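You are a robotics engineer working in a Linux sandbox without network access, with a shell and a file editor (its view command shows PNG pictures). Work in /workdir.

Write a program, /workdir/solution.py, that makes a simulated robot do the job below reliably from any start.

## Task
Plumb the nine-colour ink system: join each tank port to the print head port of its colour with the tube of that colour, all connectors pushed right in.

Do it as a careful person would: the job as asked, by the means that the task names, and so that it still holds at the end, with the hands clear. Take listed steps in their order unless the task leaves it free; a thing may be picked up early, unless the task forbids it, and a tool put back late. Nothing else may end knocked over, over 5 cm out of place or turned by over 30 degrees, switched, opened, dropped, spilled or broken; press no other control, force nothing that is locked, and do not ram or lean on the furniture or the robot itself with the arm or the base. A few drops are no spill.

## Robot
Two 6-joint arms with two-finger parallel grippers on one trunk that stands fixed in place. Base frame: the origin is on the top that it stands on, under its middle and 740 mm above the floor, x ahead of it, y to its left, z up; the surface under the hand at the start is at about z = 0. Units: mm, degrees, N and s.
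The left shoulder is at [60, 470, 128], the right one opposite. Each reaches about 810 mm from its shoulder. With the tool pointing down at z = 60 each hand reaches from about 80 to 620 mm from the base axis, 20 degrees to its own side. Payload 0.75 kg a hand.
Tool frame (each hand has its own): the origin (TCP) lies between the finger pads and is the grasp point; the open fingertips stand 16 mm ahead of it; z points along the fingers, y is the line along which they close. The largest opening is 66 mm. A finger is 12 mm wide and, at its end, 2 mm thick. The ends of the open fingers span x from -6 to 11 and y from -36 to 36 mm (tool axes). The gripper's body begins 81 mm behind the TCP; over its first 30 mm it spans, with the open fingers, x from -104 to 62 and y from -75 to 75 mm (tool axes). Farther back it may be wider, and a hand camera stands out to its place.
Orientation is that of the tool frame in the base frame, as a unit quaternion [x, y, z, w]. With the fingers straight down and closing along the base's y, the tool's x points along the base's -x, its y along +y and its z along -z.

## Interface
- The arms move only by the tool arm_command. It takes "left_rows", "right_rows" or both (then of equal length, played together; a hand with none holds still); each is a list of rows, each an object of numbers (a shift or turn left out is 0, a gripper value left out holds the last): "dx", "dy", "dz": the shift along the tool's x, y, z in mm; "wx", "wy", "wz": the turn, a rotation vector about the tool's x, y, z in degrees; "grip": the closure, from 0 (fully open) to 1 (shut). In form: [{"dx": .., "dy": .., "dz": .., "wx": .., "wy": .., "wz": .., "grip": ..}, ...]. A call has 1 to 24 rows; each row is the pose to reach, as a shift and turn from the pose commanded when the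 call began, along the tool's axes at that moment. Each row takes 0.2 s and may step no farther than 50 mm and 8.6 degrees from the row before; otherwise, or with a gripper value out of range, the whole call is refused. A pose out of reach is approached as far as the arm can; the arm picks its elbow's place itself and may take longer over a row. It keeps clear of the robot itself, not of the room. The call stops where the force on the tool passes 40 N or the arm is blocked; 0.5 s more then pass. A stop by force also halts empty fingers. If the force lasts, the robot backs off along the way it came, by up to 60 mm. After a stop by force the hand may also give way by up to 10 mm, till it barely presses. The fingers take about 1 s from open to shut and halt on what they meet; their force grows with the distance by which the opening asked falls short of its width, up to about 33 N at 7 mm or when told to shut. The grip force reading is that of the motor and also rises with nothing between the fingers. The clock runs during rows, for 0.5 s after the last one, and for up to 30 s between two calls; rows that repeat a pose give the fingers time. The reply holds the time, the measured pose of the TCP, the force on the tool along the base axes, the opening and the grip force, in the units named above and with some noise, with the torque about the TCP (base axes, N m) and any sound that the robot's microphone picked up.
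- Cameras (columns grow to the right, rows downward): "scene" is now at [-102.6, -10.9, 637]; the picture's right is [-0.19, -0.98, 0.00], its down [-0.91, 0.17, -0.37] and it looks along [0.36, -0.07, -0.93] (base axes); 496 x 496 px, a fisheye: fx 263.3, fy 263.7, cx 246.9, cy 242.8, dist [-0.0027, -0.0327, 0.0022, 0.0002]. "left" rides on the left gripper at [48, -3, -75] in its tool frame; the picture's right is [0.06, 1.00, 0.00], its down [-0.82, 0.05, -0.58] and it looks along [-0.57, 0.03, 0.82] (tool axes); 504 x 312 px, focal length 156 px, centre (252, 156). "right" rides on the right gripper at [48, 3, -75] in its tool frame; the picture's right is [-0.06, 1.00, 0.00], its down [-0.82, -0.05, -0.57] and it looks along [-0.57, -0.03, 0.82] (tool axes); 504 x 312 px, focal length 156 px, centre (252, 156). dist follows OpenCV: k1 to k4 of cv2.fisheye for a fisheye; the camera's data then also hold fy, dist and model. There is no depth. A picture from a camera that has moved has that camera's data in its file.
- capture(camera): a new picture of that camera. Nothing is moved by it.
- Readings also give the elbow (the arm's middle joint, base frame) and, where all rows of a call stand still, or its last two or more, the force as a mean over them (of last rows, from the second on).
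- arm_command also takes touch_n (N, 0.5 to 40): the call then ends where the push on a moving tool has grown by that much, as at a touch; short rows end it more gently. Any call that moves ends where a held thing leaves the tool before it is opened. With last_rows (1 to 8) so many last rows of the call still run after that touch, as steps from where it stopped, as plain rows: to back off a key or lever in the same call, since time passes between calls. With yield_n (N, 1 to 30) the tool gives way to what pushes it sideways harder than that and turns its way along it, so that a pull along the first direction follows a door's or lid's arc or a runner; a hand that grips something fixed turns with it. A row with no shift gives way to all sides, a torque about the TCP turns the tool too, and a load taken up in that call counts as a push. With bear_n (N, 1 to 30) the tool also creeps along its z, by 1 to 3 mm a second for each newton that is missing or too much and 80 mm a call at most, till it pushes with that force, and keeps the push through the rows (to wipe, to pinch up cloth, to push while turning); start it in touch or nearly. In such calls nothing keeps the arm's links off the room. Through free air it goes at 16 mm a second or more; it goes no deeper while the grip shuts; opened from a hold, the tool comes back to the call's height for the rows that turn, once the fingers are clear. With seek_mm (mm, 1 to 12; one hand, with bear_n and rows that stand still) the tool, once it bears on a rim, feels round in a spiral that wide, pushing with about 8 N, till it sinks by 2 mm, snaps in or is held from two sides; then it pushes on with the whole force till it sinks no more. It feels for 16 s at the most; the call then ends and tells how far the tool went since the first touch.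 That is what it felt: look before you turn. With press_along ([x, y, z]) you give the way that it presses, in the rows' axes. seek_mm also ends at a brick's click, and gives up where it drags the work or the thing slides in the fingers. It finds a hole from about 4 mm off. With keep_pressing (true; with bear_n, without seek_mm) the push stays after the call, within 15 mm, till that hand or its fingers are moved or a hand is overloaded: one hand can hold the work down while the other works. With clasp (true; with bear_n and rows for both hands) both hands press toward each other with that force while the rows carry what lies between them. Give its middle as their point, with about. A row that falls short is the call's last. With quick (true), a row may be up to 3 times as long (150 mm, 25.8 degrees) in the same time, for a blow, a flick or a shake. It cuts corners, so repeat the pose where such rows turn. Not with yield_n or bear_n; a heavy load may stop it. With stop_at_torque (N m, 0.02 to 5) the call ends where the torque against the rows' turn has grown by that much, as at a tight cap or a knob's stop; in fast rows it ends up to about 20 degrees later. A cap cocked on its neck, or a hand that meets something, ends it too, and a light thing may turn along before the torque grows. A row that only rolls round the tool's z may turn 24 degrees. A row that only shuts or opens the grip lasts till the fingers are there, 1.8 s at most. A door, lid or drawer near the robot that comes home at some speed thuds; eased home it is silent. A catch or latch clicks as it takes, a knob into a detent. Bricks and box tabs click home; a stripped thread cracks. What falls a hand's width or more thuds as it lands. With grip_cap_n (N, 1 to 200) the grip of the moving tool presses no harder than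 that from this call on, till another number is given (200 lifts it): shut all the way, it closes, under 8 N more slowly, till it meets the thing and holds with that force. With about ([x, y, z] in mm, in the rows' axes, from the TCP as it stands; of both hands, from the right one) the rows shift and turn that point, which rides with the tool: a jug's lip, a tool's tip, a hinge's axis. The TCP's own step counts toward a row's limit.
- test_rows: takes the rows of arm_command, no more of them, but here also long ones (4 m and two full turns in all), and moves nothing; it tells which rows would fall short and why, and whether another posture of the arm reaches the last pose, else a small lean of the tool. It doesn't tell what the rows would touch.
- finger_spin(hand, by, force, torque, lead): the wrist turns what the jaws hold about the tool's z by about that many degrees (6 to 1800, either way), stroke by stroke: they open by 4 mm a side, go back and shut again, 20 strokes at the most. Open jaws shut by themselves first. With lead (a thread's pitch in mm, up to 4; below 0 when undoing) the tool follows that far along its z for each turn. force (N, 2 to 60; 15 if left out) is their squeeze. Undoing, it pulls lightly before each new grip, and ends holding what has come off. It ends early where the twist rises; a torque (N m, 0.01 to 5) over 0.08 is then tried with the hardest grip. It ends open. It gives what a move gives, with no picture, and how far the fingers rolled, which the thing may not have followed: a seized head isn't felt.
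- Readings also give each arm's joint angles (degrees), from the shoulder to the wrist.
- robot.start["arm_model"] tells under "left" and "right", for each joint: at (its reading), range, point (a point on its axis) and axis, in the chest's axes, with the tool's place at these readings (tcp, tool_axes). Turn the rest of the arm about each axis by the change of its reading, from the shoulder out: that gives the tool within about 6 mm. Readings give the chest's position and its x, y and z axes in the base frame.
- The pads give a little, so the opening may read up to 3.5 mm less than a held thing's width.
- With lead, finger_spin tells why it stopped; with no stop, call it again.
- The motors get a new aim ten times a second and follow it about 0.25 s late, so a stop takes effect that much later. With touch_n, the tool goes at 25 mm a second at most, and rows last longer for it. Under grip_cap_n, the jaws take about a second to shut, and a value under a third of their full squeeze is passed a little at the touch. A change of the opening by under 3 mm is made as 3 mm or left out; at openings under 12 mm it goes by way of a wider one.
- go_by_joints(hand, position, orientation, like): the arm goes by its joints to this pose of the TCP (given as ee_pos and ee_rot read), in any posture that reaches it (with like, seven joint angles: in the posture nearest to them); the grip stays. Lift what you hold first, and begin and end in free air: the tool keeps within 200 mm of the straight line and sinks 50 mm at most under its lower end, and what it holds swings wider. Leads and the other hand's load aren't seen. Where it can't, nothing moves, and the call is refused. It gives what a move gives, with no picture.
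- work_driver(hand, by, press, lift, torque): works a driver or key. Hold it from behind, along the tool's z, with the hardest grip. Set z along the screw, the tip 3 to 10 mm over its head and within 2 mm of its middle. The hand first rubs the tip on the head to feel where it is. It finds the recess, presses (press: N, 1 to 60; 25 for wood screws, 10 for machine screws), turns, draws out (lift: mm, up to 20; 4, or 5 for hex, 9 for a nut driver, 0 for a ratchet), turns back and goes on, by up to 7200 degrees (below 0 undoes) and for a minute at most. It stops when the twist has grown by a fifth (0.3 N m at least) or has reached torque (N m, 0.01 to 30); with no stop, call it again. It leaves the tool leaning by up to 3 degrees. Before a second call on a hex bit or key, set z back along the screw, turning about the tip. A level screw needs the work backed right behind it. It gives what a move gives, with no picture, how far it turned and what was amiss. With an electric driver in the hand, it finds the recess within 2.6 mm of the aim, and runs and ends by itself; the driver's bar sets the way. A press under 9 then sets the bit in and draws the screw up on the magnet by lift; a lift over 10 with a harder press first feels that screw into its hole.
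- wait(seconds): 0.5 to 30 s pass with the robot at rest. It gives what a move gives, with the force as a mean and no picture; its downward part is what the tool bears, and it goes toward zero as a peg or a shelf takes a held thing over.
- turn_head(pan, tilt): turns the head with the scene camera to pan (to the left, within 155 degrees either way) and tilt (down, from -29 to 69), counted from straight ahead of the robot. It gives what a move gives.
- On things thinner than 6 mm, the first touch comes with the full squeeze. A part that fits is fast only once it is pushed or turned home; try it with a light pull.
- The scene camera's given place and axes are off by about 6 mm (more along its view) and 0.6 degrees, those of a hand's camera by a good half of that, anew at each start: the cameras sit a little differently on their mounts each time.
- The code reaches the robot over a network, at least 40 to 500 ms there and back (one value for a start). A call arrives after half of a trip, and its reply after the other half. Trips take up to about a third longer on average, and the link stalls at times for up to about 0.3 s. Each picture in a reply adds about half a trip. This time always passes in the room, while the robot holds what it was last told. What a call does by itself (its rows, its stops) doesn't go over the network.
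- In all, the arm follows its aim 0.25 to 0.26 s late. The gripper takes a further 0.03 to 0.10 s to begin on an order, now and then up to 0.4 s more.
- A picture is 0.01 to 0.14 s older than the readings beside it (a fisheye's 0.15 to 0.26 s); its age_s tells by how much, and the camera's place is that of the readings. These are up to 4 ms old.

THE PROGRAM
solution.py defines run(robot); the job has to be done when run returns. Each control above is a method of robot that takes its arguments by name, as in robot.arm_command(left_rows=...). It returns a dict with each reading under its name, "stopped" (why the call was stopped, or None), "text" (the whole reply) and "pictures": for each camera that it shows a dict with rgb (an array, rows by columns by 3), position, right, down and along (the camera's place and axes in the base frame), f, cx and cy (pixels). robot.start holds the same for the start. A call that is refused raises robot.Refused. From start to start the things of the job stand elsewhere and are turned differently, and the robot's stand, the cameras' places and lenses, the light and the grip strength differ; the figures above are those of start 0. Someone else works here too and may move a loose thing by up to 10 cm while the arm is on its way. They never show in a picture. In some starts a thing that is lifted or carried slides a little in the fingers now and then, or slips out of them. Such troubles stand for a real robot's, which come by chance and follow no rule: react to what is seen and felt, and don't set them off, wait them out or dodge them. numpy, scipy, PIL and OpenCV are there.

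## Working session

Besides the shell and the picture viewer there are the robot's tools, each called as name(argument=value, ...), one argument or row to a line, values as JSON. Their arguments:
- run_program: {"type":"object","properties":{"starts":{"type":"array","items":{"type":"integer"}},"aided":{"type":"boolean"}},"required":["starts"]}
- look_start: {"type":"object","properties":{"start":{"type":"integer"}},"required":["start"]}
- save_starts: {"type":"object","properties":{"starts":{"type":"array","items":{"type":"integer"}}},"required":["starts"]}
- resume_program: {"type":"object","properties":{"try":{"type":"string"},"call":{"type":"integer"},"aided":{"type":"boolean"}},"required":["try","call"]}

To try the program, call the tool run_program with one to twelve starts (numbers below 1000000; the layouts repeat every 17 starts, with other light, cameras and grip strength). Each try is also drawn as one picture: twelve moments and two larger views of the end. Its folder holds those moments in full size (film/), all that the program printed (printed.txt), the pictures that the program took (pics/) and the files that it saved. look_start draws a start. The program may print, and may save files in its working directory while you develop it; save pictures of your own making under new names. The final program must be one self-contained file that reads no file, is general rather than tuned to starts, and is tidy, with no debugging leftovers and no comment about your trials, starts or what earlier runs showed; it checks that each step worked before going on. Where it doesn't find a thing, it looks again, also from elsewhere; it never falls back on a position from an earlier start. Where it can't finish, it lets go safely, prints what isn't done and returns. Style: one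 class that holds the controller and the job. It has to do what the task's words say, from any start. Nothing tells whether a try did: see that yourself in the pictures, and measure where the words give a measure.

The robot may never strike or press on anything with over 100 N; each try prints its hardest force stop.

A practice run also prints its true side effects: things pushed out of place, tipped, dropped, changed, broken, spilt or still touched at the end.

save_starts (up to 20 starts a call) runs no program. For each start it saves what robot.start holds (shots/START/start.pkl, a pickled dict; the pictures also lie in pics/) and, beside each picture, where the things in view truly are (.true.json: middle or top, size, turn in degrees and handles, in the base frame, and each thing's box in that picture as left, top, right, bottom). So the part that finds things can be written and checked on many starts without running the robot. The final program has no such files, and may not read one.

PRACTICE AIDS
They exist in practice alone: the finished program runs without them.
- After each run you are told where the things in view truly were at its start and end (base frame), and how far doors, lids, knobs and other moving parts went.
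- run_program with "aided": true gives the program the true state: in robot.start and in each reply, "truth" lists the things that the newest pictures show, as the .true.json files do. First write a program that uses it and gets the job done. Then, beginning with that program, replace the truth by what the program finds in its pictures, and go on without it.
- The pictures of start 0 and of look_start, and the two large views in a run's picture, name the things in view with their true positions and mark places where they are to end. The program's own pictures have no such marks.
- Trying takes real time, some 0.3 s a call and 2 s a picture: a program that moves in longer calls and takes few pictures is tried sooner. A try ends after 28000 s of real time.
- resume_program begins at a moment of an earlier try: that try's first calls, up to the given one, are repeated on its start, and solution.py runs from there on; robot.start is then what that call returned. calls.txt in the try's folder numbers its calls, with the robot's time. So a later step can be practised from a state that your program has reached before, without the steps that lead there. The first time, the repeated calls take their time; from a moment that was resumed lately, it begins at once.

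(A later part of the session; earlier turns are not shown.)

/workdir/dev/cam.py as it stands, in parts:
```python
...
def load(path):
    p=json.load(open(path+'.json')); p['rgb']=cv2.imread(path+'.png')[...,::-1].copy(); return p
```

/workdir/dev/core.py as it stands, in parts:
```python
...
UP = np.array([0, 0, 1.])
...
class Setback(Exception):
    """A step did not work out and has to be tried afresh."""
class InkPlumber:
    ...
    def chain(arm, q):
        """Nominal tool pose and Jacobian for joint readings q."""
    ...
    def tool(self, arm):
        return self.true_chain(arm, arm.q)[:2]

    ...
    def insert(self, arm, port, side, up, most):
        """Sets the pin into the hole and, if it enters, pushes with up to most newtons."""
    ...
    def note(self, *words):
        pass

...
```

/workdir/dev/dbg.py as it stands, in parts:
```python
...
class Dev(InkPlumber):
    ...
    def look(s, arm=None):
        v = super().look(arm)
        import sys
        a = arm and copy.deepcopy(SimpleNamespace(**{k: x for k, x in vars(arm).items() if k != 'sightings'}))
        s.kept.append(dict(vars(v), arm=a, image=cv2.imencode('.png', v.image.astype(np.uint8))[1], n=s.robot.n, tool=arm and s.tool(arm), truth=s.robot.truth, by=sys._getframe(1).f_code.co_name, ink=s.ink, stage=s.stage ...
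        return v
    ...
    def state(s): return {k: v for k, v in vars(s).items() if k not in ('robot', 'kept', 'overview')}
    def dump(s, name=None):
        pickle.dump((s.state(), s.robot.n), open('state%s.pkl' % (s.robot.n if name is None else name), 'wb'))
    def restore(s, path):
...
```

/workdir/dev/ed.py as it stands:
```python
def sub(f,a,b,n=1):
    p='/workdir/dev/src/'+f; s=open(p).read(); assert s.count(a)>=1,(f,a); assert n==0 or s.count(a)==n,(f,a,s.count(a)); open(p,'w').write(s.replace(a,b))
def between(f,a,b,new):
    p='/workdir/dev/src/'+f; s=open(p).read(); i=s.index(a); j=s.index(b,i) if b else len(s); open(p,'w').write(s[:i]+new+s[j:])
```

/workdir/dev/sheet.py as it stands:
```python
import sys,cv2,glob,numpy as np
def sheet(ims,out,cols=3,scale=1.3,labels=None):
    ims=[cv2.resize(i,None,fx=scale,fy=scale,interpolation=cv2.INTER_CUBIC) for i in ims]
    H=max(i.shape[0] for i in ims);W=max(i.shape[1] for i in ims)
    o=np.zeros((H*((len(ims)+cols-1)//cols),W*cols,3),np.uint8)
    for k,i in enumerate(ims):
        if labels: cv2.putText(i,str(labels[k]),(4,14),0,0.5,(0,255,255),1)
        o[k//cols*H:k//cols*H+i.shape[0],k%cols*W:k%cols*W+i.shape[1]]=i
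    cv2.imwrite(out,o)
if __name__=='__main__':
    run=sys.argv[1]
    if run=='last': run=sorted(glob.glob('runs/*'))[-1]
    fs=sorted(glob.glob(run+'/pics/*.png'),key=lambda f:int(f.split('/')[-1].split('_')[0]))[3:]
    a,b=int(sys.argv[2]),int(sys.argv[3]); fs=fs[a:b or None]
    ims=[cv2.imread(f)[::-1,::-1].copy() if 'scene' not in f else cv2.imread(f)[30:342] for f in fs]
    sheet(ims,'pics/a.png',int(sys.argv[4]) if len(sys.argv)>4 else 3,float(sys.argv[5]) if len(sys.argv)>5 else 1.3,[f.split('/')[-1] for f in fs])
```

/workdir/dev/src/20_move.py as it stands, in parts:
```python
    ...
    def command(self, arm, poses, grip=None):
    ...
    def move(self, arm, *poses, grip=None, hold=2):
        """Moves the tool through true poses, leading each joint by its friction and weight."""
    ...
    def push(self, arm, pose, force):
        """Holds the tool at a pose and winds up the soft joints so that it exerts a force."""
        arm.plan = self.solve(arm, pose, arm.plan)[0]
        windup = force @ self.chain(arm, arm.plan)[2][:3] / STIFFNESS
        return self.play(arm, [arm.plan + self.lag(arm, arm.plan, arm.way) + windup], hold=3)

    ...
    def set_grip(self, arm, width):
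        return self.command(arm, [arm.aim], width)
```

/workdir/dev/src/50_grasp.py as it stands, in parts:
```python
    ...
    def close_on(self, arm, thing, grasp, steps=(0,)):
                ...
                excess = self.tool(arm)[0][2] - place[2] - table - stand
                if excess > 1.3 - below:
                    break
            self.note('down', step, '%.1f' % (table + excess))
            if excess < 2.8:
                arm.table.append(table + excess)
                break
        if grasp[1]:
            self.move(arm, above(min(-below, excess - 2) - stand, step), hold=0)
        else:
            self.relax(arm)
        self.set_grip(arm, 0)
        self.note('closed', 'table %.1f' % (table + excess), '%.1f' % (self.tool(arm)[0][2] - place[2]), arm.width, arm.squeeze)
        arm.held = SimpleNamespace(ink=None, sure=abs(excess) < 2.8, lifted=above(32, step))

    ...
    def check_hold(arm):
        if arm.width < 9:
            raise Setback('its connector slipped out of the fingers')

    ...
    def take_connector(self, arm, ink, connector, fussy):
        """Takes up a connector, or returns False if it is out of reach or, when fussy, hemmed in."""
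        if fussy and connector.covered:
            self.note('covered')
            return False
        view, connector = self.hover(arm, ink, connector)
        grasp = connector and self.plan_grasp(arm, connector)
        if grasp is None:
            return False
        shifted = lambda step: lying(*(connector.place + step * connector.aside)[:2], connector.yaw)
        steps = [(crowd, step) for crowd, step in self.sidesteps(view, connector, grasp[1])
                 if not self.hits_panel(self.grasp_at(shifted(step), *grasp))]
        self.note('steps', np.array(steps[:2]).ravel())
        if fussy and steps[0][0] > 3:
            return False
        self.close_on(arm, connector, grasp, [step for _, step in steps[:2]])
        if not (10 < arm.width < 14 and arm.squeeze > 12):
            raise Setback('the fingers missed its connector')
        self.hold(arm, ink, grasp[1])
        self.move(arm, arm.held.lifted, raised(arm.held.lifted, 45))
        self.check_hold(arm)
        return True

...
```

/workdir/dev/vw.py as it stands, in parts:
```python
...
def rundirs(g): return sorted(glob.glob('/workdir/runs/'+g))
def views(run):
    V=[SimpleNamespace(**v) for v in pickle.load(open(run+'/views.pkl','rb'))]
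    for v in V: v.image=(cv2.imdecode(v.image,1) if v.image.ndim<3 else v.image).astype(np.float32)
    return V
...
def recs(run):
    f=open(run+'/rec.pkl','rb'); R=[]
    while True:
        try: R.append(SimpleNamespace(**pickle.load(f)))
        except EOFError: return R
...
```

```bash
cd /workdir/dev; python3 s.py '024*'; ls -la ../runs/024_start7 | head -40; tail -5 ../runs/024_start7/notes.txt | cut -c1-200; tail -5 ../runs/024_start7/calls.txt | cut -c1-200; cat ../runs/024_start7/printed.txt; df -h /workdir; du -sh ../runs; free -m
```

```text
   pre 22 row [(4.9, '123456780'), (5.45, '012345678'), (5.07, '801234567')]
   pre 47 row [(4.7, '032648571'), (5.17, '103264857'), (4.77, '710326485')]
   pre 60 plan 2.16 0.23
## 024_start0 done 18 clean 18 snap depth 
   pre 22 row [(4.31, '123456780'), (4.73, '012345678'), (4.41, '801234567')]
   pre 47 row [(4.56, '032648571'), (4.99, '103264857'), (4.62, '710326485')]
   pre 81 plan 1.92 0.13
## 024_start7 done 18 clean 17 snap depth 
562 L yellow @569(1.35 211 365 98) st(1.0 8) d8:4.7 t4.7/5.0 h(0.2 -0. -1.5) tap1.8 p11:1.8 h(0.1 0. -1.2) felt1.6 h(0.5 -0. -2.1) tap1.1 p11:6.7 SNAP19:11.3
   pre 22 row [(4.78, '123456780'), (5.25, '012345678'), (4.87, '801234567')]
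   pre 47 row [(4.44, '032648571'), (4.84, '103264857'), (4.53, '710326485')]
   pre 87 plan 1.85 0.18
## 024_start9 done 18 clean 16 snap depth 
87 L teal @93(1.41 451 388 86) g[0,-18] <99 stopped in row 1 (left hand): the force on the tool passed its limit a> t0.2 h(16.2 1.3 -0.4) felt8.5 !121 its connector sits badly in the fingers! look(-0.27 357 545 8) @132(1.41 453 384 88) g[0,-18] t0.5/0.4 h(-0.2 0. -0.1) tap1.6 p11:5.6 SNAP19:11.
262 L grey 266:covered 277:shift 210 [330.5 127.3 92.1] [0, 0] 1.7 [400. 420.] 279:tube [332.5 127.3 104.1] 0.70 t3.0 w2.9 @291(1.42 391 422 69) st(1.0 -8) d-8:0.2 t0.2/0.3 h(-0.8 -0. 0.4) tap1.2 p11:5.4 SNAP19:10.9
   pre 22 row [(4.4, '123456780'), (4.9, '012345678'), (4.64, '801234567')]
   pre 35 sight failed
   pre 51 row [(4.08, '032648571'), (4.44, '103264857'), (4.17, '710326485')]
   pre 98 plan 1.76 0.13
## 024_start15 done 18 clean 16 snap depth 
314 L grey @320(1.32 453 418 114) g[-24,-24] t3.2/3.5 w12.9 h(5.4 1.5 0.8) felt-0.9 h(1.8 4. 0.2) !343 its connector sits badly in the fingers! @352(1.45 400 452 75) t2.9 h(2.1 0.5 1.2) tap2.2 p11:6.9 SNAP19:12.7
458 R yellow @464(1.39 245 -276 -85) t2.3 h(2.1 0.1 -0.9) tap1.5 p11:1.4 h(2. 0.2 -0.7) felt1.2 h(2.6 0.1 -1.8) tap1.8 p11:5.3 SNAP19:11.6
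total 983000
drwxr-xr-x  4 agent agent      4096 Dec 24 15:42 .
drwxr-xr-x 61 agent agent      4096 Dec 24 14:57 ..
-rw-r--r--  1 agent agent     15411 Jan  1  1970 calls.txt
drwxr-xr-x  2 agent agent      4096 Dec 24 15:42 film
-rw-r--r--  1 agent agent   1097676 Jan  1  1970 film.png
-rw-r--r--  1 agent agent    120365 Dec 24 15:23 notes.txt
drwxr-xr-x  2 agent agent     12288 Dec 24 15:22 pics
-rw-r--r--  1 agent agent        44 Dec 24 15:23 printed.txt
-rw-r--r--  1 agent agent    248963 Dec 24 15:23 rec.pkl
-rw-r--r--  1 agent agent     79400 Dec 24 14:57 solution.py
-rw-r--r--  1 agent agent   9459328 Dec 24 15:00 state108.pkl
-rw-r--r--  1 agent agent  18895546 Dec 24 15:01 state135.pkl
-rw-r--r--  1 agent agent  18896284 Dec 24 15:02 state163.pkl
-rw-r--r--  1 agent agent  18897021 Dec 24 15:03 state190.pkl
-rw-r--r--  1 agent agent  18897765 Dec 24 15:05 state216.pkl
-rw-r--r--  1 agent agent  18898507 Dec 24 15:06 state244.pkl
-rw-r--r--  1 agent agent  18899245 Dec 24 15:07 state270.pkl
-rw-r--r--  1 agent agent  18899987 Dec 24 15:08 state296.pkl
-rw-r--r--  1 agent agent  18900723 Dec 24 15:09 state323.pkl
-rw-r--r--  1 agent agent  18901465 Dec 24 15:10 state350.pkl
-rw-r--r--  1 agent agent  18902204 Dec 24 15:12 state377.pkl
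-rw-r--r--  1 agent agent  18902943 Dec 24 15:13 state410.pkl
-rw-r--r--  1 agent agent  18903684 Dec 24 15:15 state471.pkl
-rw-r--r--  1 agent agent  18904422 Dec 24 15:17 state507.pkl
-rw-r--r--  1 agent agent  18905163 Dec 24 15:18 state562.pkl
-rw-r--r--  1 agent agent  18905906 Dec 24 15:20 state618.pkl
-rw-r--r--  1 agent agent  18906644 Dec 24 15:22 state648.pkl
-rw-r--r--  1 agent agent     22942 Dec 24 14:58 state81.pkl
-rw-r--r--  1 agent agent 693046756 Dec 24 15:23 views.pkl
#675 arm_command {'right_rows': 1} t 854.5 real 1.8 
#676 arm_command {'right_rows': 3} t 855.7 real 1.2 
    right at [ 467.7 -151.9  115.7] err [ 1.7 -1.1 -0.8] [ 0.2  0.  -0.3] F [ 0.8 -0.1 -3.3] w 17.8 way [ 1 -1 -1  1  1 -1] trim [ 1.  -0.4 -0.5]
#677 arm_command {'right_rows': 9} t 858.1 real 2.5 
    right at [ 321.  -229.9  200.3] err [1.  0.1 0.3] [ 0.  -0.1 -0. ] F [5.4 4.4 0.8] w 17.8 way [-1 -1  1  1  1 -1] trim [0. 0. 0.]
673 851.8 s arm_command
674 852.6 s arm_command
675 854.5 s arm_command
676 855.7 s arm_command
677 858.1 s arm_command
All nine tubes are plugged in at both ends.
Filesystem      Size  Used Avail Use% Mounted on
/dev/vda        252G  7.0G   75G   9% /
5.5G	../runs
               total        used        free      shared  buff/cache   available
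Mem:            3984         355        2008          13        1857        3629
Swap:              0           0           0
```

```bash
cd /workdir/dev; python3 - <<'EOF'
s=open('dbg.py').read()
s=s.replace("if k != 'sightings'}","if k not in ('sightings', 'overview')}")
s=s.replace("        pickle.dump((s.state(), s.robot.n), open('state%s.pkl' % (s.robot.n if name is None else name), 'wb'))",
"        keep = [a.overview for a in s.arms]\n        for a in s.arms: a.overview = None\n        pickle.dump((s.state(), s.robot.n), open('state%s.pkl' % (s.robot.n if name is None else name), 'wb'))\n        for a, o in zip(s.arms, keep): a.overview = o")
open('dbg.py','w').write(s)
EOF
grep -n -A62 -E "^#92 " ../runs/024_start9/notes.txt | cut -c1-250
cat > slim.py <<'EOF'
from vw import *
import os
for run in rundirs('024*'):
    try:
        V=pickle.load(open(run+'/views.pkl','rb'))
        for v in V:
            if v['arm']: v['arm'].overview=None
        pickle.dump(V,open(run+'/views.pkl','wb')); del V
    except Exception as e: print(run,e); os.remove(run+'/views.pkl')
    for f in glob.glob(run+'/state*.pkl'):
        st=pickle.load(open(f,'rb'))
        for a in st[0]['arms']: a.overview=None
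        pickle.dump(st,open(f,'wb'))
EOF
python3 slim.py; du -sh ../runs
```

```text
145:#92 arm_command {'left_rows': 17} t 110.2 real 2.7 
146-    left at [446.6 381.4  60.5] err [ 0.4 -0.6  0.6] [ 0.1 -0.  -0.1] F [0.7 0.  2.6] w 24.5 way [ 1  1  1 -1 -1  1] trim [0. 0. 0.]
147-#93 capture {'camera': 'left'} t None real 1.3 
148-> 93 found 30 1.41 451 388 86
149-> 93 grasp [0, -18]
150-> 93 steps [0.  0.  7.2 8. ]
151-#94 arm_command {'left_rows': 4} t 112.3 real 1.8 
152-    left at [442.7 381.3  47.7] err [ 3.  -1.3  3.5] [-0.3 -0.5 -0.2] F [ 0.2 -0.8  1.8] w 17.5 way [-1  1 -1 -1 -1  1] trim [0. 0. 0.]
153-#95 arm_command {'left_rows': 3} t 113.6 real 10.6 
154-    left at [440.4 383.6  28.8] err [-3.5  1.2 -2.3] [ 0.1 -0.  -0. ] F [-0.5  0.2  3.1] w 17.5 way [-1  1  1 -1 -1  1] trim [-3.   1.3 -3.5]
155-#96 arm_command {'left_rows': 3} t 115.0 real 4.9 
156-    left at [445.5 383.6  20.8] err [-2.1  1.5  1.2] [ 0.2 -0.1  0. ] F [-11.6   5.2  10.3] w 18.1 way [-1  1 -1 -1 -1  1] trim [-0.9  0.6 -2.1]
157-#97 arm_command {'left_rows': 3} t 116.3 real 3.7 
158-    left at [447.7 383.1  20.8] err [-0.8  1.   3.7] [ 0.2 -0.3 -0.1] F [-12.5   2.9  14.4] w 18.3 way [-1  1 -1 -1 -1  1] trim [-0.9  0.6 -2.1]
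159-> 97 down 0 0.2
160-#98 arm_command {'left_rows': 1} t 117.2 real 3.6 
161-    left at [448.3 382.9  21. ] err [-0.4  0.8  4.7] [ 0.1 -0.5 -0.2] F [-12.2   2.3  15.6] w 18.1 way [-1  1 -1 -1 -1  1] trim [-0.9  0.6 -2.1]
162-#99 arm_command {'left_rows': 1} t 118.2 real 2.0 stopped in row 1 (left hand): the force on the tool passed its limit at 40 N (the readings are from after the stop); the commanded pose is now the measured one
163-> 99 TEXT stopped in row 1 (left hand): the force on the tool passed its limit at 40 N (the readings are from after the stop); the commanded pose is now the measured one
164-> 99 closed table 0.2 0.7 12.5 32.9
165-#100 arm_command {'left_rows': 5} t 119.9 real 2.6 
166-    left at [434.8 384.2  95.4] err [-1.7  1.4 -3.8] [ 0.1  0.1 -0.2] F [-0.4  1.1 -5.4] w 15.5 way [ 1 -1 -1  1  1 -1] trim [-0.9  0.6 -2.1]
167-#101 arm_command {'left_rows': 3} t 121.3 real 1.1 
168-    left at [433.6 385.4  93. ] err [-1.2  1.2 -2.4] [ 0.2  0.2 -0.3] F [ 1.3 -2.2  2.4] w 15.5 way [-1  1  1 -1 -1 -1] trim [0. 0. 0.]
169-#102 go_by_joints {'hand': 'left', 'position': [436.6997266240637, 384.40007091336213, 94.50035552718276], 'orientation': [-0.6777941670505164, 0.6907902208020216, 0.020994326313984388, 0.25092464251087976]} t 122.3 real 0.8 
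170-#103 arm_command {'left_rows': 18} t 126.7 real 3.2 
171-    left at [437.7 332.8  54.7] err [0.4 0.4 0.5] [0.3 0.1 0.1] F [ 0.7 -0.7  3.5] w 15.5 way [-1  1  1 -1 -1  1] trim [0. 0. 0.]
172-#104 arm_command {'left_rows': 3} t 128.0 real 2.0 
173-    left at [445.9 332.4  53.4] err [-0.3 -0.  -0.9] [0.2 0.2 0. ] F [-7.   2.   0.6] w 15.5 way [-1  1 -1  1  1 -1] trim [0. 0. 0.]
174-#105 arm_command {'left_rows': 3} t 129.4 real 1.2 
175-    left at [455.7 333.1  54.1] err [ 0.4  0.7 -0.2] [0.2 0.2 0.2] F [-6.6  2.1 -0.4] w 15.5 way [-1  1 -1  1  1 -1] trim [0.3 0.  0.9]
176-#106 capture {'camera': 'left'} t None real 0.8 
177-    sight 81 [-0.1 -0.1  0.1 -0.1  0.1 -0.1] [-0.2 -0.1  0.2  1.3  0.2 -0.4 -0.   0.3  0.1  0.2  0.   0.  -0.1 -1.1  1.6  1.3  0.3 -9.9 -9.6 -0.1]
178-> 106 held [16.2 -0.7  1.3 -0.4  1.1] [ 74 105]
179-> 106 hole [ 0.2 -0. ] 0.73
180-#107 arm_command {'left_rows': 3} t 131.7 real 1.1 
181-    left at [441.5 332.5  65.6] err [ 0.6 -0.5  1.8] [-0.2 -0.2  0.2] F [ 5.8 -2.3 -1.7] w 15.5 way [ 1 -1  1 -1  1  1] trim [ 0.1 -0.4  1. ]
182-#108 arm_command {'left_rows': 3} t 133.1 real 0.9 
183-    left at [444.6 332.   63. ] err [ 0.7 -1.  -0.8] [-0.2 -0.1  0.1] F [-6.5  2.8  0. ] w 15.5 way [-1  1 -1  1 -1 -1] trim [-0.3 -0.1 -0.1]
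184-> 108 feel -9.0 [-8.3 -1.  10.3] [-6.5  2.8  0. ]
185-#109 arm_command {'left_rows': 3} t 134.4 real 0.8 
186-    left at [445.2 332.9  63.3] err [-0.2 -0.  -0.5] [-0.1 -0.1  0.1] F [-4.7  2.7 -0.4] w 15.5 way [-1  1 -1  1  1 -1] trim [-0.3 -0.1 -0.1]
187-> 109 feel -7.5 [-7.7  0.  10.6] [-4.7  2.7 -0.4]
188-#110 arm_command {'left_rows': 3} t 135.8 real 2.0 
189-    left at [446.  332.7  62.9] err [-0.9 -0.2 -0.9] [-0.2 -0.1  0.1] F [-5.2  2.5 -0.5] w 15.5 way [-1  1 -1  1  1 -1] trim [-0.3 -0.1 -0.1]
190-> 110 feel -6.0 [-6.9 -0.2 10.2] [-5.2  2.5 -0.5]
191-#111 arm_command {'left_rows': 3} t 137.2 real 1.3 
192-    left at [447.7 333.2  62.8] err [-0.7  0.3 -0.9] [-0.1  0.   0.1] F [-6.4  1.9 -0.7] w 15.5 way [-1  1 -1  1  1 -1] trim [-0.3 -0.1 -0.1]
193-> 111 feel -4.5 [-5.2  0.3 10. ] [-6.4  1.9 -0.7]
194-#112 arm_command {'left_rows': 3} t 138.5 real 0.8 
195-    left at [449.3 333.   62.2] err [-0.6 -0.  -1.5] [-0.1 -0.1  0.1] F [-6.4  1.2 -1.5] w 15.5 way [-1  1 -1  1  1 -1] trim [-0.3 -0.1 -0.1]
196-> 112 feel -3.0 [-3.6  0.   9.5] [-6.4  1.2 -1.5]
197-#113 arm_command {'left_rows': 3} t 139.9 real 1.0 
198-    left at [451.4 332.3  63. ] err [-0.  -0.6 -0.7] [-0.2 -0.1  0.1] F [-6.   2.6 -1.2] w 15.5 way [-1  1 -1  1  1 -1] trim [-0.3 -0.1 -0.1]
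199-> 113 feel -1.5 [-1.5 -0.6 10.4] [-6.   2.6 -1.2]
200-#114 arm_command {'left_rows': 3} t 141.2 real 0.8 
201-    left at [453.  332.6  63.1] err [ 0.1 -0.3 -0.7] [-0.2 -0.1  0.1] F [-6.3  2.2 -0.7] w 15.5 way [-1  1 -1  1  1 -1] trim [-0.3 -0.1 -0.1]
202-> 114 feel 0.0 [ 0.1 -0.3 10.4] [-6.3  2.2 -0.7]
203-#115 arm_command {'left_rows': 3} t 142.6 real 1.0 
204-    left at [454.4 332.6  63.1] err [-0.  -0.3 -0.7] [-0.2 -0.1  0.1] F [-6.   2.7  0. ] w 15.5 way [-1  1 -1  1  1 -1] trim [-0.3 -0.1 -0.1]
205-> 115 feel 1.5 [ 1.5 -0.3 10.4] [-6.   2.7  0. ]
206-#116 arm_command {'left_rows': 3} t 143.9 real 1.4 
207-    left at [455.6 332.7  62.7] err [-0.3 -0.2 -1.1] [-0.1 -0.  -0. ] F [-6.3  3.2 -1.1] w 15.5 way [-1  1 -1  1  1 -1] trim [-0.3 -0.1 -0.1]
/workdir/runs/024_start7 Ran out of input
1.6G	../runs
```

```bash
cd /workdir/dev; cat > t30.py <<'EOF'
from t24 import *
for run in rundirs(sys.argv[1]):
    R={r.n:r for r in recs(run)}; d=state(run); g=None; out=None
    for l in open(run+'/notes.txt'):
        if not l.startswith('> '): continue
        w=l.split(); n=int(w[1])
        if w[2]=='found' and w[3]=='30': g=None
        if w[2]=='grasp': g=''.join(w[3:])
        if w[2]=='held' and out: print(out,' '.join(w[3:])); out=None
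        if w[2]=='closed' and g and not g.endswith(',0]') and float(w[6])>9:
            a,b,c=R[n-2],R[n-1],R[n]; arm=d.left if c.arm=='left' else d.right
            P=lambda r:d.chain(arm,r.q)[0]
            if out: print(out)
            out='%s %d %s %s t%s/%s w%s F %s %s %s moved %s %s'%(run[-11:],n,c.arm[0],g,w[4],w[5],w[6],a.W[:3].round(),b.W[:3].round(),c.W[:3].round(),P(b)-P(a),P(c)-P(b))
EOF
python3 t30.py '02[234]*' | sed 's/\. / /g; s/  */ /g'
```

```text
/022_start0 54 l [0,-18] t0.6/12.4 w32.7 F [-7 3 6.] [-0 0 -2.] [-0 0 0.] moved [ 0.3 -0.1 0 ] [0 0 0.1] [ 0.5 0.6 0.7 9.9 -0.9] [164 109]
/022_start0 102 l [0,-12] t0.4/12.2 w32.9 F [-5 1 5.] [0 0 0.] [-0 0 -0.] moved [ 0.1 -0.1 0 ] [-0.2 -0.3 -0.1] [ 2.4 0.4 0.1 -0.6 -0.1] [140 111]
/022_start1 54 l [0,-18] t3.2/12.5 w30.8 F [-14 4 11.] [ 3 -1 0.] [ 3 -1 0.] moved [ 0.1 -0.1 -0.1] [-0.2 0 -0.1] [2.9 0.6 0.3 0.1 0.3] [101 121]
/022_start1 80 r [0,12] t2.7/12.4 w31.3 F [-4 -6 4.] [-2 -2 -1.] [-2 -2 0.] moved [ 0.1 0.2 -0.2] [-0.1 0.2 0.1] [-0.4 0.5 0 -0.7 -0.6] [108 94]
/022_start1 107 r [0,6] t1.2/12.0 w31.6 F [-5 -3 11.] [2 5 1.] [ 4 5 -0.] moved [-0.1 0 -0.2] [-0.2 -0 0.1] [ 0.7 0.6 0.1 -0.2 -0.4] [162 125]
/022_start1 132 l [0,-6] t3.2/12.0 w31.1 F [-1 -3 10.] [-1 1 -2.] [ 2 -1 0.] moved [-0.9 0.5 -0.4] [-0.2 0.1 0.2] [ 2 0.3 0.2 -0.6 -0.6] [118 134]
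/022_start1 490 l [0,12] t3.8/12.1 w30.9 F [ 1 -1 15.] [-1 1 -2.] [-2 1 0.] moved [-0.3 -0.1 0.1] [-0 -0.1 0.3] [ 1.3 0.2 0.2 -0.3 0.7] [127 108]
/022_start1 517 r [0,-6] t0.5/11.9 w31.1 F [ 2 2 12.] [-2 -3 -2.] [ 0 -2 -0.] moved [-0.3 -0.4 0.4] [-0 0 0.3] [-0.8 0.3 0.1 0.1 0.7] [153 109]
/022_start2 55 l [0,-6] t2.8/12.1 w24.9 F [-2 -1 12.] [-3 0 -1.] [-2 0 0.] moved [-0.2 -0 0.1] [0.4 0.4 0.4] [-0.4 0 0.1 -0.4 -0.2] [114 120]
/022_start2 82 r [0,18] t-0.1/12.7 w25.0 F [-11 -12 5.] [6 6 1.] [5 5 0.] moved [0.1 0 0 ] [-0.2 0 -0 ] [-1.8 -0.1 -0 -0.7 -1.7] [105 97]
/022_start2 568 r [0,-18] t1.5/12.7 w25.4 F [ 6 0 18.] [-0 -0 -1.] [-1 -1 0.] moved [0.1 0.1 0.1] [-0.1 0.1 0.2] [-1 0.1 -0 -0.8 -0.2] [173 111]
/022_start4 54 l [0,-12] t2.4/12.1 w31.1 F [-1 -3 14.] [-3 2 3.] [-2 1 1.] moved [ 0 -0.1 0.1] [-0 -0.1 0.1] [ 3.5 0.2 0.3 0.1 -0.1] [109 114]
/022_start4 79 r [8,6] t0.7/12.1 w30.7 F [-3 -0 8.] [-1 0 1.] [ 1 0 -0.] moved [ 0 0 -0.1] [-0.2 0.1 0.1] [1.4 0.6 0.1 0.1 0.7] [126 95]
/022_start4 105 r [0,6] t0.4/11.8 w31.0 F [-2 0 10.] [-4 -6 -2.] [-2 -2 0.] moved [0.3 0.6 0.9] [0.1 0.1 0.3] [ 0.4 0.2 -0.1 -1 -0 ] [197 123]
/022_start4 398 l [0,6] t2.9/12.1 w30.8 F [-2 -2 21.] [-2 -1 3.] [-1 -0 0.] moved [-0.2 0 0.2] [ 0 -0.3 0.1] [ 0.3 -0.2 0.2 -0.2 -0 ] [177 164]
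/022_start4 456 r [0,-6] t1.5/11.8 w31.1 F [ 2 -2 11.] [ 0 0 -1.] [-0 -1 0.] moved [0.3 1 1.6] [0.1 0.9 0.1] [ 1.1 0.1 0.1 -0.4 0.3] [149 112]
/022_start5 54 r [0,18] t2.0/12.6 w26.2 F [ -9 -11 4.] [ 1 -0 -1.] [ 1 2 -0.] moved [0.5 0.6 0.2] [0 0.1 0.1] [ 0.3 0.4 0 -0.8 0 ] [79 89]
/022_start5 80 l [-8,-24] t1.6/12.0 w25.9 F [-8 1 7.] [-0 1 -1.] [ 0 -1 1.] moved [-0.5 0.2 -0.1] [ 0.5 -0.4 1.6]
/022_start5 97 l [-8,-24] t1.9/12.0 w26.3 F [-9 2 8.] [-3 3 -0.] [-2 0 -0.] moved [-0.2 0 -0.1] [-0 -0.9 -0 ] [-0.2 -0.2 4.5 0.3 -0.1] [161 141]
/022_start6 54 r [0,18] t0.7/12.6 w33.0 F [-7 -6 3.] [-2 -4 0.] [ 0 0 -0.] moved [0.6 0.6 0.6] [0.2 0.1 0.6] [-2.2 -0.2 -0.1 -1 0.3] [92 94]
/022_start6 79 l [-24,-24] t3.0/11.2 w33.0 F [-16 3 14.] [-3 1 3.] [0 0 1.] moved [ 0 0.1 -0.2] [ 0.3 -0.2 1.5]
/022_start6 96 l [-16,-24] t2.3/12.2 w33.6 F [-10 2 6.] [-3 2 -2.] [-0 0 1.] moved [-0 0.2 -0 ] [1.1 0.1 1.1]
/023_start0 54 l [0,-18] t0.5/0.6 w12.4 F [-9 4 6.] [-8 2 8.] [-8 3 6.] moved [ 0.3 -0.1 0 ] [ 1.1 -0.4 -0.7] [-1.4 0.1 4.5 1.8 -0.8] [171 113]
/023_start0 126 r [8,6] t3.5/4.9 w11.6 F [-1 2 7.] [ 0 1 -4.] [-2 -2 -0.] moved [-0 -0.5 0.1] [-0.2 0.4 0.9] [ 1.8 -0 0 -1 -0.7] [87 90]
/023_start0 152 r [0,6] t0.1/0.1 w11.9 F [-2 -3 7.] [1 3 9.] [ 3 8 12.] moved [ 0 0 -0.1] [-1.2 0.2 -0.1]
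/023_start0 164 l [0,-12] t-0.0/0.1 w12.2 F [-2 -3 10.] [-4 -3 13.] [-1 -2 8.] moved [-0 0 0.] [ 0.1 0.1 -0.4] [ 2 0.2 0.2 0.6 -0.4] [157 131]
/023_start0 342 l [0,6] t-0.4/0.0 w11.9 F [-0 -2 18.] [-3 1 3.] [-2 -0 -0.] moved [0.1 0.1 0.1] [ 0.2 -0.3 0.1] [ 1.2 0.3 0.2 0.8 -0.1] [155 125]
023_start11 54 l [0,-18] t2.8/3.3 w12.5 F [-14 3 14.] [ 4 -4 2.] [ 5 -1 1.] moved [-0.4 -0 0 ] [-0.5 -0.3 -0.3] [-0.7 -0 0.2 -0.1 -0.3] [125 112]
023_start11 80 r [0,12] t1.2/1.2 w12.2 F [-6 -7 4.] [-7 -8 3.] [-7 -6 3.] moved [0.3 0.1 0 ] [ 0.2 0.3 -0.5] [ 2.3 0.5 0.1 -0 0.4] [103 93]
023_start11 105 r [0,6] t0.8/0.8 w12.0 F [ 1 6 12.] [ 2 6 12.] [-3 -1 8.] moved [-0.1 0.1 -0 ] [-0.9 0.4 -0.2] [ 1.6 0.4 0.1 -0.3 0.9] [152 126]
023_start11 130 l [0,-6] t2.9/3.3 w12.0 F [-2 -1 10.] [ 5 -3 0.] [ 5 -2 0.] moved [-0.1 0 0 ] [-0.2 0 0.1] [ 1.2 -0.1 0.2 -0.3 -0.5] [151 128]
023_start11 424 l [0,6] t3.3/3.7 w12.0 F [-2 0 16.] [ 2 -2 2.] [ 5 -4 0.] moved [-0.1 0.1 0.1] [-0.2 0 0 ] [ 0.9 -0.2 0.2 0 0.3] [146 106]
023_start11 451 r [0,-6] t0.5/0.8 w12.0 F [ 3 5 14.] [ 3 4 14.] [ 4 4 10.] moved [ 0 0 -0.1] [ 1.8 -0.6 0.1] [2.1 0.3 0.1 0.1 0.5] [144 120]
023_start11 572 l [16,24] t3.5/4.1 w12.5 F [ 4 -1 23.] [ 5 -2 28.] [ 6 -0 20.] moved [ 0.1 -0 -0.1] [ 1.9 0.6 -1.1] [ 1 -0.1 0 -1.2 -0.1] [148 115]
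023_start13 54 l [0,-12] t1.1/1.1 w11.9 F [ 1 -2 2.] [-1 -1 12.] [-1 -1 10.] moved [-0.1 0.2 -0.4] [ 0.2 0 -0.1] [2.1 0.4 0.3 0.5 0.1] [136 110]
023_start13 78 r [0,18] t0.3/0.4 w12.6 F [-8 -8 4.] [-9 -8 7.] [-7 -6 6.] moved [ 0.2 0.2 -0 ] [ 0.7 0.4 -0.7] [ 0.1 0.4 -0 -0.9 -0.7] [107 96]
023_start13 206 r [0,6] t1.0/5.2 w11.5 F [1 1 2.] [-1 -1 -3.] [ 4 7 -0.] moved [0.3 0.2 2.7] [0.3 0.2 1.2] [-5.2 0.2 -0.1 -6.6 -0.8] [109 128]
023_start13 306 r [0,12] t-0.1/1.7 w12.2 F [-5 -8 3.] [-1 -1 -4.] [ 1 1 -1.] moved [-0.3 1 0.6] [0.2 0.6 0.7] [ 0.9 0.1 -0.1 -8.1 -0 ] [ 94 121]
023_start13 636 l [0,6] t0.9/1.3 w11.9 F [-2 -1 22.] [-4 1 5.] [-2 1 -0.] moved [0 0 0.1] [ 1.1 -0.6 0 ] [-1 0.2 0.1 -0.3 -0.2] [164 127]
023_start15 54 l [-8,-12] t2.8/3.3 w12.6 F [-3 -4 14.] [ 7 -4 -1.] [ 4 -3 0.] moved [-0.4 0.1 -0 ] [-0.5 0.6 -0.2] [ 1.6 -0 0 -1.1 -0.3] [107 93]
023_start15 79 r [0,18] t3.5/3.3 w12.6 F [-11 -10 7.] [ 5 3 -1.] [7 9 1.] moved [-0.2 0.2 -0.4] [-1.4 -0.4 -0.6] [-0.8 0.5 0 -0.7 0.3] [83 89]
023_start15 105 r [0,6] t3.8/4.4 w12.0 F [-1 2 12.] [ 6 7 -1.] [ 5 4 -1.] moved [-0.4 0.2 -0.2] [ 0.6 -0.8 0.5] [-0.3 0.6 0.4 1.3 1.1] [80 84]
023_start15 203 r [0,6] t3.1/3.1 w12.0 F [1 4 7.] [-0 0 8.] [-1 2 7.] moved [-0 0.1 0 ] [-0.2 0.1 -0.2] [2.9 0.6 0.3 0.2 0.7] [113 113]
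023_start15 228 l [0,-6] t4.8/6.8 w13.4 F [ 1 -1 12.] [ 1 0 -1.] [ 4 -1 -1.] moved [ 0 -0.3 1 ] [ 0 -0.1 0.8]
023_start15 244 l [0,-12] t5.7/7.1 w12.9 F [-2 0 12.] [ 4 -2 0.] [ 7 -2 1.] moved [-1.1 0.6 0.7] [0 0.2 0.2] [ 6.8 0.1 3.2 2.2 -0.8] [-26 87]
023_start15 312 l [0,-12] t2.8/3.3 w12.6 F [-2 -1 11.] [ 3 0 -1.] [ 3 0 -0.] moved [-0.5 -0 0 ] [-0.2 -0 0 ] [ 7.6 1 0.3 0.1 -3.5] [ 60 100]
023_start15 644 l [0,18] t4.1/4.3 w12.6 F [ 4 2 27.] [ 5 -0 29.] [ 5 1 25.] moved [ 0 -0 -0.1] [ 1.3 0.5 -0.5] [-1.8 -0.1 0.1 -0.1 -0.2] [130 116]
023_start15 713 r [24,-12] t1.6/1.4 w12.0 F [2 2 9.] [ 2 4 12.] [ 5 3 11.] moved [ 0.1 -0.1 0 ] [ 1.5 -0.1 -1.3] [4.7 0.6 0.5 1 0.6] [106 104]
023_start15 739 l [0,-12] t2.6/3.0 w12.3 F [-6 -1 13.] [ 3 -3 1.] [ 2 -1 -0.] moved [-0.3 0.2 0 ] [-0.3 0.2 -0.1] [ 5.9 0.1 0.7 2 -1.2] [70 95]
023_start15 914 l [0,-12] t2.1/2.3 w12.6 F [-3 1 11.] [-4 1 13.] [-2 2 9.] moved [0 0 0.] [ 0.1 1 -0.3] [ 6 0.1 0.3 -0.1 -2.1] [ 62 101]
023_start15 950 l [0,-12] t2.3/2.5 w12.6 F [-4 1 14.] [ 5 -1 1.] [ 3 -2 0.] moved [-0.1 0.2 0.1] [-0.5 -0.5 -0.4] [ 0.7 -0.3 4.3 0.8 -3.7] [ 67 109]
023_start15 1009 l [0,-12] t2.1/2.1 w12.6 F [-6 2 15.] [-5 1 16.] [-4 3 11.] moved [ 0 0 -0.1] [-0.2 1.3 -0.5] [-0.9 -0.1 5.8 0.8 -3.9] [ 67 109]
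/023_start5 54 r [0,18] t2.0/4.8 w12.6 F [-10 -11 4.] [ 2 2 -2.] [ 0 -1 -1.] moved [0.9 1.6 0.2] [1.1 0.9 2 ] [ 0.4 0.2 -0.1 -1.2 -0.4] [81 94]
/023_start5 80 l [-8,-24] t1.1/1.2 w12.4 F [-4 1 5.] [-9 -0 8.] [-3 0 6.] moved [0.1 0 0 ] [ 0.9 -0.2 -1.3] [ 2.7 -0.2 0.3 0.8 -0.2] [153 130]
/023_start5 402 r [0,-6] t1.8/2.8 w12.4 F [ 4 5 13.] [ 6 10 -0.] [4 8 1.] moved [-0.5 -0.1 0.5] [-1.3 -0.2 0.2] [-0.9 0 0.1 -0.5 0.4] [122 111]
/023_start5 490 l [0,6] t-0.9/-0.9 w12.0 F [-0 -2 15.] [-3 -1 17.] [-1 1 14.] moved [ 0 0 -0.1] [ 1.8 0.2 -0.2] [ 2.7 -0.3 0.2 0.6 -0.6] [164 112]
/023_start5 519 r [16,-24] t2.4/2.9 w12.8 F [ 3 -3 10.] [ 4 -0 13.] [3 1 7.] moved [ 0.1 -0.1 0 ] [-0.7 0.5 -1.4] [ 4.6 -2.9 0.2 -2 -1.2] [122 97]
/023_start6 54 r [0,18] t0.5/0.9 w12.6 F [-7 -5 5.] [-6 -6 4.] [-4 -2 4.] moved [1.2 0.8 0.3] [ 0.3 0.5 -0.6] [-2.1 -0.3 -0 -0.3 -0.6] [112 94]
/023_start6 79 l [-24,-24] t1.8/3.9 w12.2 F [-11 1 8.] [-16 1 14.] [-6 2 7.] moved [ 0.4 0 -0 ] [ 2.8 -0.7 -0.1] [-0.7 1.1 0.2 -0.1 3.9] [115 119]
/023_start6 109 l [0,-12] t1.9/1.9 w12.6 F [-15 6 13.] [-14 4 11.] [-7 2 6.] moved [ 0.3 -0.3 0.2] [ 1 -0.4 -0.7] [ 1.1 0.5 -0.1 -1.8 -0.1] [126 125]
/023_start6 135 r [0,6] t0.3/-0.0 w11.9 F [ 2 3 11.] [ 2 4 10.] [-1 3 13.] moved [0 0 0.] [-2.5 0.3 -0.6] [-0 -0.2 0.1 -0 -0.5] [204 134]
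/023_start6 160 l [0,-6] t1.9/2.3 w11.9 F [-4 -2 14.] [ 1 -4 2.] [ 4 -3 -0.] moved [-0.2 0.1 0 ] [0.1 0.2 0.1] [-0.6 0.6 0.1 -0.3 0.1] [160 134]
/023_start6 375 l [0,12] t3.4/4.1 w12.2 F [-0 1 21.] [ 2 -1 -3.] [-0 -0 0.] moved [ 0.6 -0.7 0.1] [ 0.2 -0.2 0.1] [-0.9 0.3 0.1 -0.1 0.4] [137 116]
/023_start6 426 r [0,-12] t-1.1/-1.0 w12.2 F [3 1 9.] [ 1 -2 10.] [-0 -3 9.] moved [-0 -0 -0.1] [ 0.3 -0.2 -0.3] [-0.1 -0.3 0.1 0.1 -0.7] [154 113]
/023_start7 54 l [-8,-12] t2.1/3.3 w12.2 F [-2 -3 16.] [ 3 -1 0.] [ 6 -3 2.] moved [-0.2 -0 0.4] [-0.1 0.8 0.1] [ 0.5 0.4 0.1 -0.6 0 ] [104 101]
/023_start7 105 r [0,18] t0.8/1.1 w12.5 F [-6 -6 3.] [-8 -8 3.] [-5 -5 3.] moved [0.1 0 0 ] [ 0.3 0.1 -0.4] [-0.7 -0 0 -0.5 -0.1] [145 107]
/023_start7 130 r [0,6] t0.5/0.5 w11.9 F [1 4 8.] [-0 2 8.] [-2 -2 6.] moved [ 0 -0 -0.] [-0.5 0.1 -0.2] [0.2 0 0.1 0 0.4] [172 127]
/023_start7 155 l [0,-6] t3.0/3.7 w11.9 F [-3 -1 13.] [-1 -1 -1.] [ 0 0 -0.] moved [-0.2 0.1 0.4] [ 0.2 -0.2 0.1] [ 1.2 0.4 0.1 -0.4 -0.2] [123 117]
/023_start7 181 r [0,12] t0.7/0.9 w12.2 F [-3 0 13.] [-6 -2 12.] [-4 -1 8.] moved [0.1 0 0 ] [ 0.4 0.1 -0.3] [-0.4 0 0 -0.4 0 ] [157 129]
/023_start7 411 r [0,-6] t0.6/0.8 w11.9 F [ 0 -3 8.] [ 0 1 10.] [2 2 9.] moved [ 0 -0 0.] [ 1.2 -0.2 -0 ] [-1.3 0 0 -0.4 -0.2] [169 120]
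/023_start7 442 r [0,-6] t0.5/0.6 w11.9 F [ 3 1 10.] [ 2 0 10.] [ 2 -3 9.] moved [0 0.1 0 ] [ 1.2 -0.7 -0.2] [-1 0 0 0.1 0.1] [199 161]
/023_start7 472 l [0,6] t4.6/5.6 w11.9 F [-2 2 15.] [-4 0 -1.] [-2 -0 -0.] moved [0.2 0.3 0.4] [1.1 0.1 0.4] [ 1.3 0.2 0.2 -0.2 0.3] [154 149]
/023_start7 518 r [0,-6] t0.7/1.4 w11.9 F [ 2 4 13.] [ 1 3 -2.] [0 3 0.] moved [-0.1 0.1 0 ] [0.1 0.3 0.4] [-0.6 0 0.1 -0.2 -0.1] [171 122]
/023_start7 570 l [0,18] t4.5/4.6 w12.5 F [ 3 -1 25.] [ 1 -2 27.] [ 3 -2 23.] moved [ 0.1 0.1 -0.1] [ 1.4 0.3 -0.5] [-0.9 0.3 0.2 0.3 0.8] [124 109]
/023_start9 99 l [0,-12] t0.2/1.0 w11.9 F [-5 -2 13.] [ 3 -1 -2.] [ 2 -2 -1.] moved [ 0 -0 0.2] [ 0.1 -0.1 0.1] [-0.8 -0.1 -0.1 -0.8 -0.2] [165 131]
/023_start9 124 l [0,-12] t0.2/0.3 w12.3 F [-6 -0 11.] [-6 -0 12.] [-4 2 9.] moved [ 0.1 -0 -0.1] [ 1.1 -0.4 -0.3] [-1.9 -0.3 -0.2 -0.9 -0.6] [153 114]
/023_start9 148 r [0,6] t0.0/-0.1 w11.9 F [1 3 8.] [-1 -0 10.] [-1 4 15.] moved [-0 -0 -0.] [-1.9 0.5 -0.4] [-0.2 0.1 -0 -0.8 -0.3] [105 91]
/023_start9 214 r [0,6] t3.3/6.1 w12.0 F [-2 -4 8.] [ 1 -2 -3.] [ 0 -3 0.] moved [-0.1 0.1 1.3] [-0.3 0.6 1.2]
/023_start9 234 r [24,-12] t2.8/8.4 w9.7 F [ 6 7 15.] [2 4 0.] [-2 -3 -1.] moved [0.1 0.3 1.4] [-0.4 1.5 3.1] [-0.8 -0.1 -0 -0.2 -0.3] [144 120]
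/023_start9 431 r [0,-6] t0.2/0.8 w11.8 F [ 3 2 16.] [6 7 0.] [4 6 0.] moved [-0.1 0 0.2] [-0.7 0.1 0.1] [-1.9 -0.1 -0 -0.5 -0.3] [160 115]
/023_start9 479 l [0,12] t-0.1/0.1 w12.5 F [ 0 -4 21.] [-2 -5 22.] [-1 -3 16.] moved [-0 0 -0.1] [ 1.3 0.1 -0.2] [-0 -0.1 0 0.1 -0.3] [164 128]
/023_start9 590 l [0,24] t0.4/0.5 w12.5 F [ 5 -2 20.] [ 7 -3 23.] [ 6 -2 16.] moved [ 0 -0 -0.1] [ 0.2 0 -0.8] [-0.9 -0.2 -0.1 -1.3 -0.4] [152 111]
/024_start0 72 r [0,6] t-0.0/0.1 w11.9 F [ 3 6 12.] [ 2 5 11.] [ 4 9 15.] moved [-0 -0 -0.] [-1.5 0.6 -0.1] [ 0.2 0.1 -0.1 -0.3 -0.3] [155 124]
/024_start0 99 l [0,-12] t0.2/0.2 w12.4 F [-12 3 10.] [-8 1 7.] [-8 2 6.] moved [0.3 0 0 ] [ 0.9 -0.3 -0.6] [ 1.5 0.3 0 -0.5 -0.6] [180 132]
/024_start0 126 r [0,18] t0.3/0.5 w12.4 F [-5 -6 6.] [-8 -7 7.] [-6 -5 6.] moved [ 0.2 0.1 -0 ] [-0.4 0 -0.5] [-3 0.5 -0.2 -1.2 0.2] [108 96]
/024_start0 209 l [0,-24] t0.6/0.8 w12.4 F [-11 4 9.] [-14 4 13.] [-8 3 10.] moved [ 0.2 0 -0 ] [ 1.1 -0 -0.8] [0.4 0.3 0.1 0.3 0.1] [157 114]
/024_start0 462 l [0,6] t-0.6/-0.4 w11.9 F [-0 -1 15.] [ 0 -3 16.] [ 0 1 13.] moved [ 0 -0 0.] [ 2.1 0.1 -0.1] [2.5 0.5 0.4 1.4 0.1] [161 120]
024_start15 109 l [0,-24] t3.6/5.4 w11.8 F [-10 3 11.] [-12 3 15.] [-6 1 12.] moved [ 0.1 -0.1 0 ] [1.9 0.1 0.8] [-0.6 -0.2 0 -1 -0.5] [119 98]
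024_start15 136 r [0,6] t3.7/3.7 w12.0 F [-2 2 14.] [-2 2 15.] [-4 -1 15.] moved [-0 0 -0.] [-2.1 0.5 -0.2] [-0.3 0.5 0.2 0.4 0.5] [78 80]
024_start15 163 r [0,18] t2.8/3.1 w12.6 F [-8 -8 3.] [-7 -8 5.] [-3 -4 4.] moved [0.2 0.1 0 ] [ 0.9 1.1 -0.6] [ 0 0.9 0.2 -0.2 0.3] [81 90]
024_start15 191 l [0,-6] t3.0/2.5 w12.3 F [-1 -3 10.] [-2 -4 11.] [-8 -2 14.] moved [-0 -0 0.] [-2.1 -0.3 -0.8] [ 3.3 0 0.5 1 -0.7] [114 112]
024_start15 325 l [-24,-24] t3.2/3.5 w12.9 F [-14 4 10.] [-19 1 16.] [-7 1 6.] moved [ 0.4 -0.1 -0.1] [ 3.6 -0.4 -1.8] [5.4 0.5 1.5 0.8 3 ] [66 65]
024_start15 574 l [0,18] t3.8/4.3 w12.6 F [ 1 -3 20.] [ 0 -3 25.] [ 1 -2 23.] moved [ 0.2 -0 -0.2] [ 1 0 -0.1] [ 0.3 -0.1 0.1 -0.1 -0.1] [118 104]
024_start15 669 l [0,6] t4.2/4.1 w12.0 F [-0 -3 22.] [-1 -1 28.] [ 5 -2 23.] moved [ 0.1 0.1 -0.2] [ 1.9 0.4 -0.2] [ 0.4 -0.1 0.2 0.2 -0.3] [120 110]
/024_start7 92 l [0,-6] t2.8/2.7 w11.9 F [-3 -2 16.] [-4 -4 17.] [-8 -3 18.] moved [-0 -0 -0.] [-1.9 0.1 -0.4] [1.7 0.3 0.2 0.1 0 ] [114 113]
/024_start7 119 r [0,6] t0.4/0.1 w12.2 F [ -8 -10 2.] [ 3 6 11.] [ 1 5 13.] moved [0 0 0.] [-2.5 0.4 -0.6] [ 2.2 -0.2 0 -0.6 -0.1] [154 116]
/024_start7 146 r [0,18] t0.3/0.6 w12.5 F [-8 -9 1.] [-7 -9 3.] [-5 -5 4.] moved [0.2 0.2 0 ] [ 0.2 0.2 -0.4] [-2.4 0 -0 -0.6 0 ] [127 105]
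/024_start7 174 r [0,12] t0.5/0.7 w12.2 F [ 2 5 11.] [ 0 4 12.] [-1 1 9.] moved [ 0 -0 0.] [-0.3 0 -0.3] [ 0.3 -0.1 0.1 -0.3 0.1] [155 130]
/024_start7 227 l [0,-12] t2.9/2.9 w12.5 F [-4 -2 11.] [-4 -3 14.] [-4 -2 11.] moved [-0 -0 -0.] [-0.4 -0.1 -0.5] [ 1.3 0.3 0.3 0.5 -0.3] [99 98]
/024_start7 456 l [0,24] t4.9/5.3 w12.5 F [-2 3 30.] [-1 3 37.] [-3 2 35.] moved [ 0.2 0.1 -0.3] [ 1.1 0.3 -0.3] [-3.5 0.3 0 -0.4 0.6] [110 144]
/024_start7 484 r [0,-6] t0.6/0.3 w11.9 F [ 3 6 13.] [ 2 6 14.] [ 4 5 14.] moved [0 0 0.] [ 2.1 -0.4 -0.6] [-0.9 0 0.1 0.3 -0.3] [169 120]
/024_start7 546 l [0,18] t4.9/4.9 w12.5 F [ 2 -1 23.] [ 0 -2 29.] [ 4 -3 27.] moved [ 0.2 0 -0.2] [ 1.6 0.1 -0.5] [-1.6 0.3 0.2 0.3 0.3] [122 107]
/024_start9 99 l [0,-18] t0.2/0.7 w12.5 F [-12 3 14.] [-12 2 16.] [-2 1 2.] moved [ 0.6 -0.2 0.2] [ 0.2 -0.2 -0.5] [16.2 -0.7 1.3 -0.4 1.1] [ 74 105]
/024_start9 137 l [0,-18] t0.5/0.4 w12.5 F [-10 2 8.] [-12 3 10.] [-7 2 6.] moved [ 0.3 -0 -0.1] [ 1.3 -0 -0.8] [-0.2 -0 0 -0.1 0.2] [141 113]
/024_start9 165 r [0,6] t-0.0/0.0 w11.9 F [-1 2 13.] [-2 1 13.] [-3 -0 10.] moved [-0 -0 -0.] [-1 0.2 -0.2] [-1.7 -0.1 -0 -0.5 -0.5] [113 93]
/024_start9 193 l [0,-6] t0.6/0.2 w11.9 F [-1 -3 12.] [-1 -1 12.] [-5 -2 13.] moved [-0.1 -0 -0 ] [-1.8 0.2 -0.7] [-0.4 -0 -0 -0.5 0.4] [170 133]
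/024_start9 220 r [0,6] t-0.2/-0.1 w12.0 F [ 2 5 11.] [ 2 6 12.] [-3 -1 8.] moved [0 0 0.] [-1 0.4 -0.2] [-0.3 -0.2 -0.1 -0.9 -0 ] [162 122]
/024_start9 247 r [0,18] t0.1/0.2 w12.2 F [-3 -2 4.] [-8 -4 6.] [-6 -6 4.] moved [ 0.1 -0 0 ] [ 0.6 -0 -0.7] [-2.3 -0.3 0 -0.3 1 ] [89 82]
/024_start9 559 l [0,12] t-0.2/0.0 w12.2 F [-3 -4 20.] [-4 -4 25.] [-0 -3 20.] moved [-0 -0 -0.] [ 1.5 -0.2 -0.3] [ 0.3 0 0.1 0.1 -0.1] [165 128]
/024_start9 653 l [0,24] t0.2/0.6 w12.5 F [ 4 -1 21.] [ 6 -2 26.] [ 6 -2 23.] moved [ 0.1 -0.1 -0.1] [ 1.4 0.1 -0.4] [-0.1 -0.3 0 -0.6 0.2] [165 115]
```

```bash
cd /workdir/dev; python3 - <<'EOF'
from ed import *
f='50_grasp.py'
sub(f,'''            self.move(arm, above(min(-below, excess - 2) - stand, step), hold=0)
''','''            self.push(arm, self.tool(arm), -4 * UP)
''')
sub(f,'''        self.set_grip(arm, 0)
        self.note('closed\'''','''        self.set_grip(arm, 0)
        self.note('closed\'''')
sub('20_move.py','''        return self.command(arm, [arm.aim], width)
''','''        if self.command(arm, [arm.aim], width)['stopped']:  # a stop halts the fingers, too
            self.command(arm, [arm.aim], width)
''')
sub(f,'''        if arm.width < 9:
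            raise Setback('its connector slipped out of the fingers')''','''        if not (10 < arm.width < 14.5 and arm.squeeze > 12):
            arm.held = None
            raise Setback('its connector is not in the fingers')''')
sub(f,'''        if not (10 < arm.width < 14 and arm.squeeze > 12):
            raise Setback('the fingers missed its connector')
''','''        self.check_hold(arm)
''')
sub(f,'''        if fussy and steps[0][0] > 3:''','''        if fussy and (steps[0][0] > 3 or np.abs(grasp).sum() >= 40):''')
EOF
python3 - <<'EOF'
import sys; sys.path.insert(0,'/workdir/dev')
from vw import *
import re
for run in rundirs('02[34]*'):
    W=[r.w for r in recs(run) if 9<r.w<15]
    print(run[-10:],np.percentile(W,[0,1,50,99,100]),end='; ')
EOF
python3 build.py full.py
```

```text
023_start0 [11.6 11.6 11.9 12.4 12.4]; 23_start11 [11.8 11.8 11.8 12.5 12.5]; 23_start13 [11.5 11.5 11.9 12.6 12.6]; 23_start15 [10.9 11.8 12.3 12.6 13.4]; 023_start5 [11.6 12.  12.  12.6 12.8]; 023_start6 [11.9 11.9 11.9 12.6 12.6]; 023_start7 [11.9 11.9 11.9 12.5 12.5]; 023_start9 [ 9.7 11.6 11.9 12.5 12.5]; 024_start0 [11.9 11.9 11.9 12.4 12.4]; 24_start15 [11.8 11.8 12.  12.9 12.9]; 024_start7 [11.9 11.9 11.9 12.5 14.9]; 024_start9 [11.8 11.8 11.8 12.5 12.5]; 
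```

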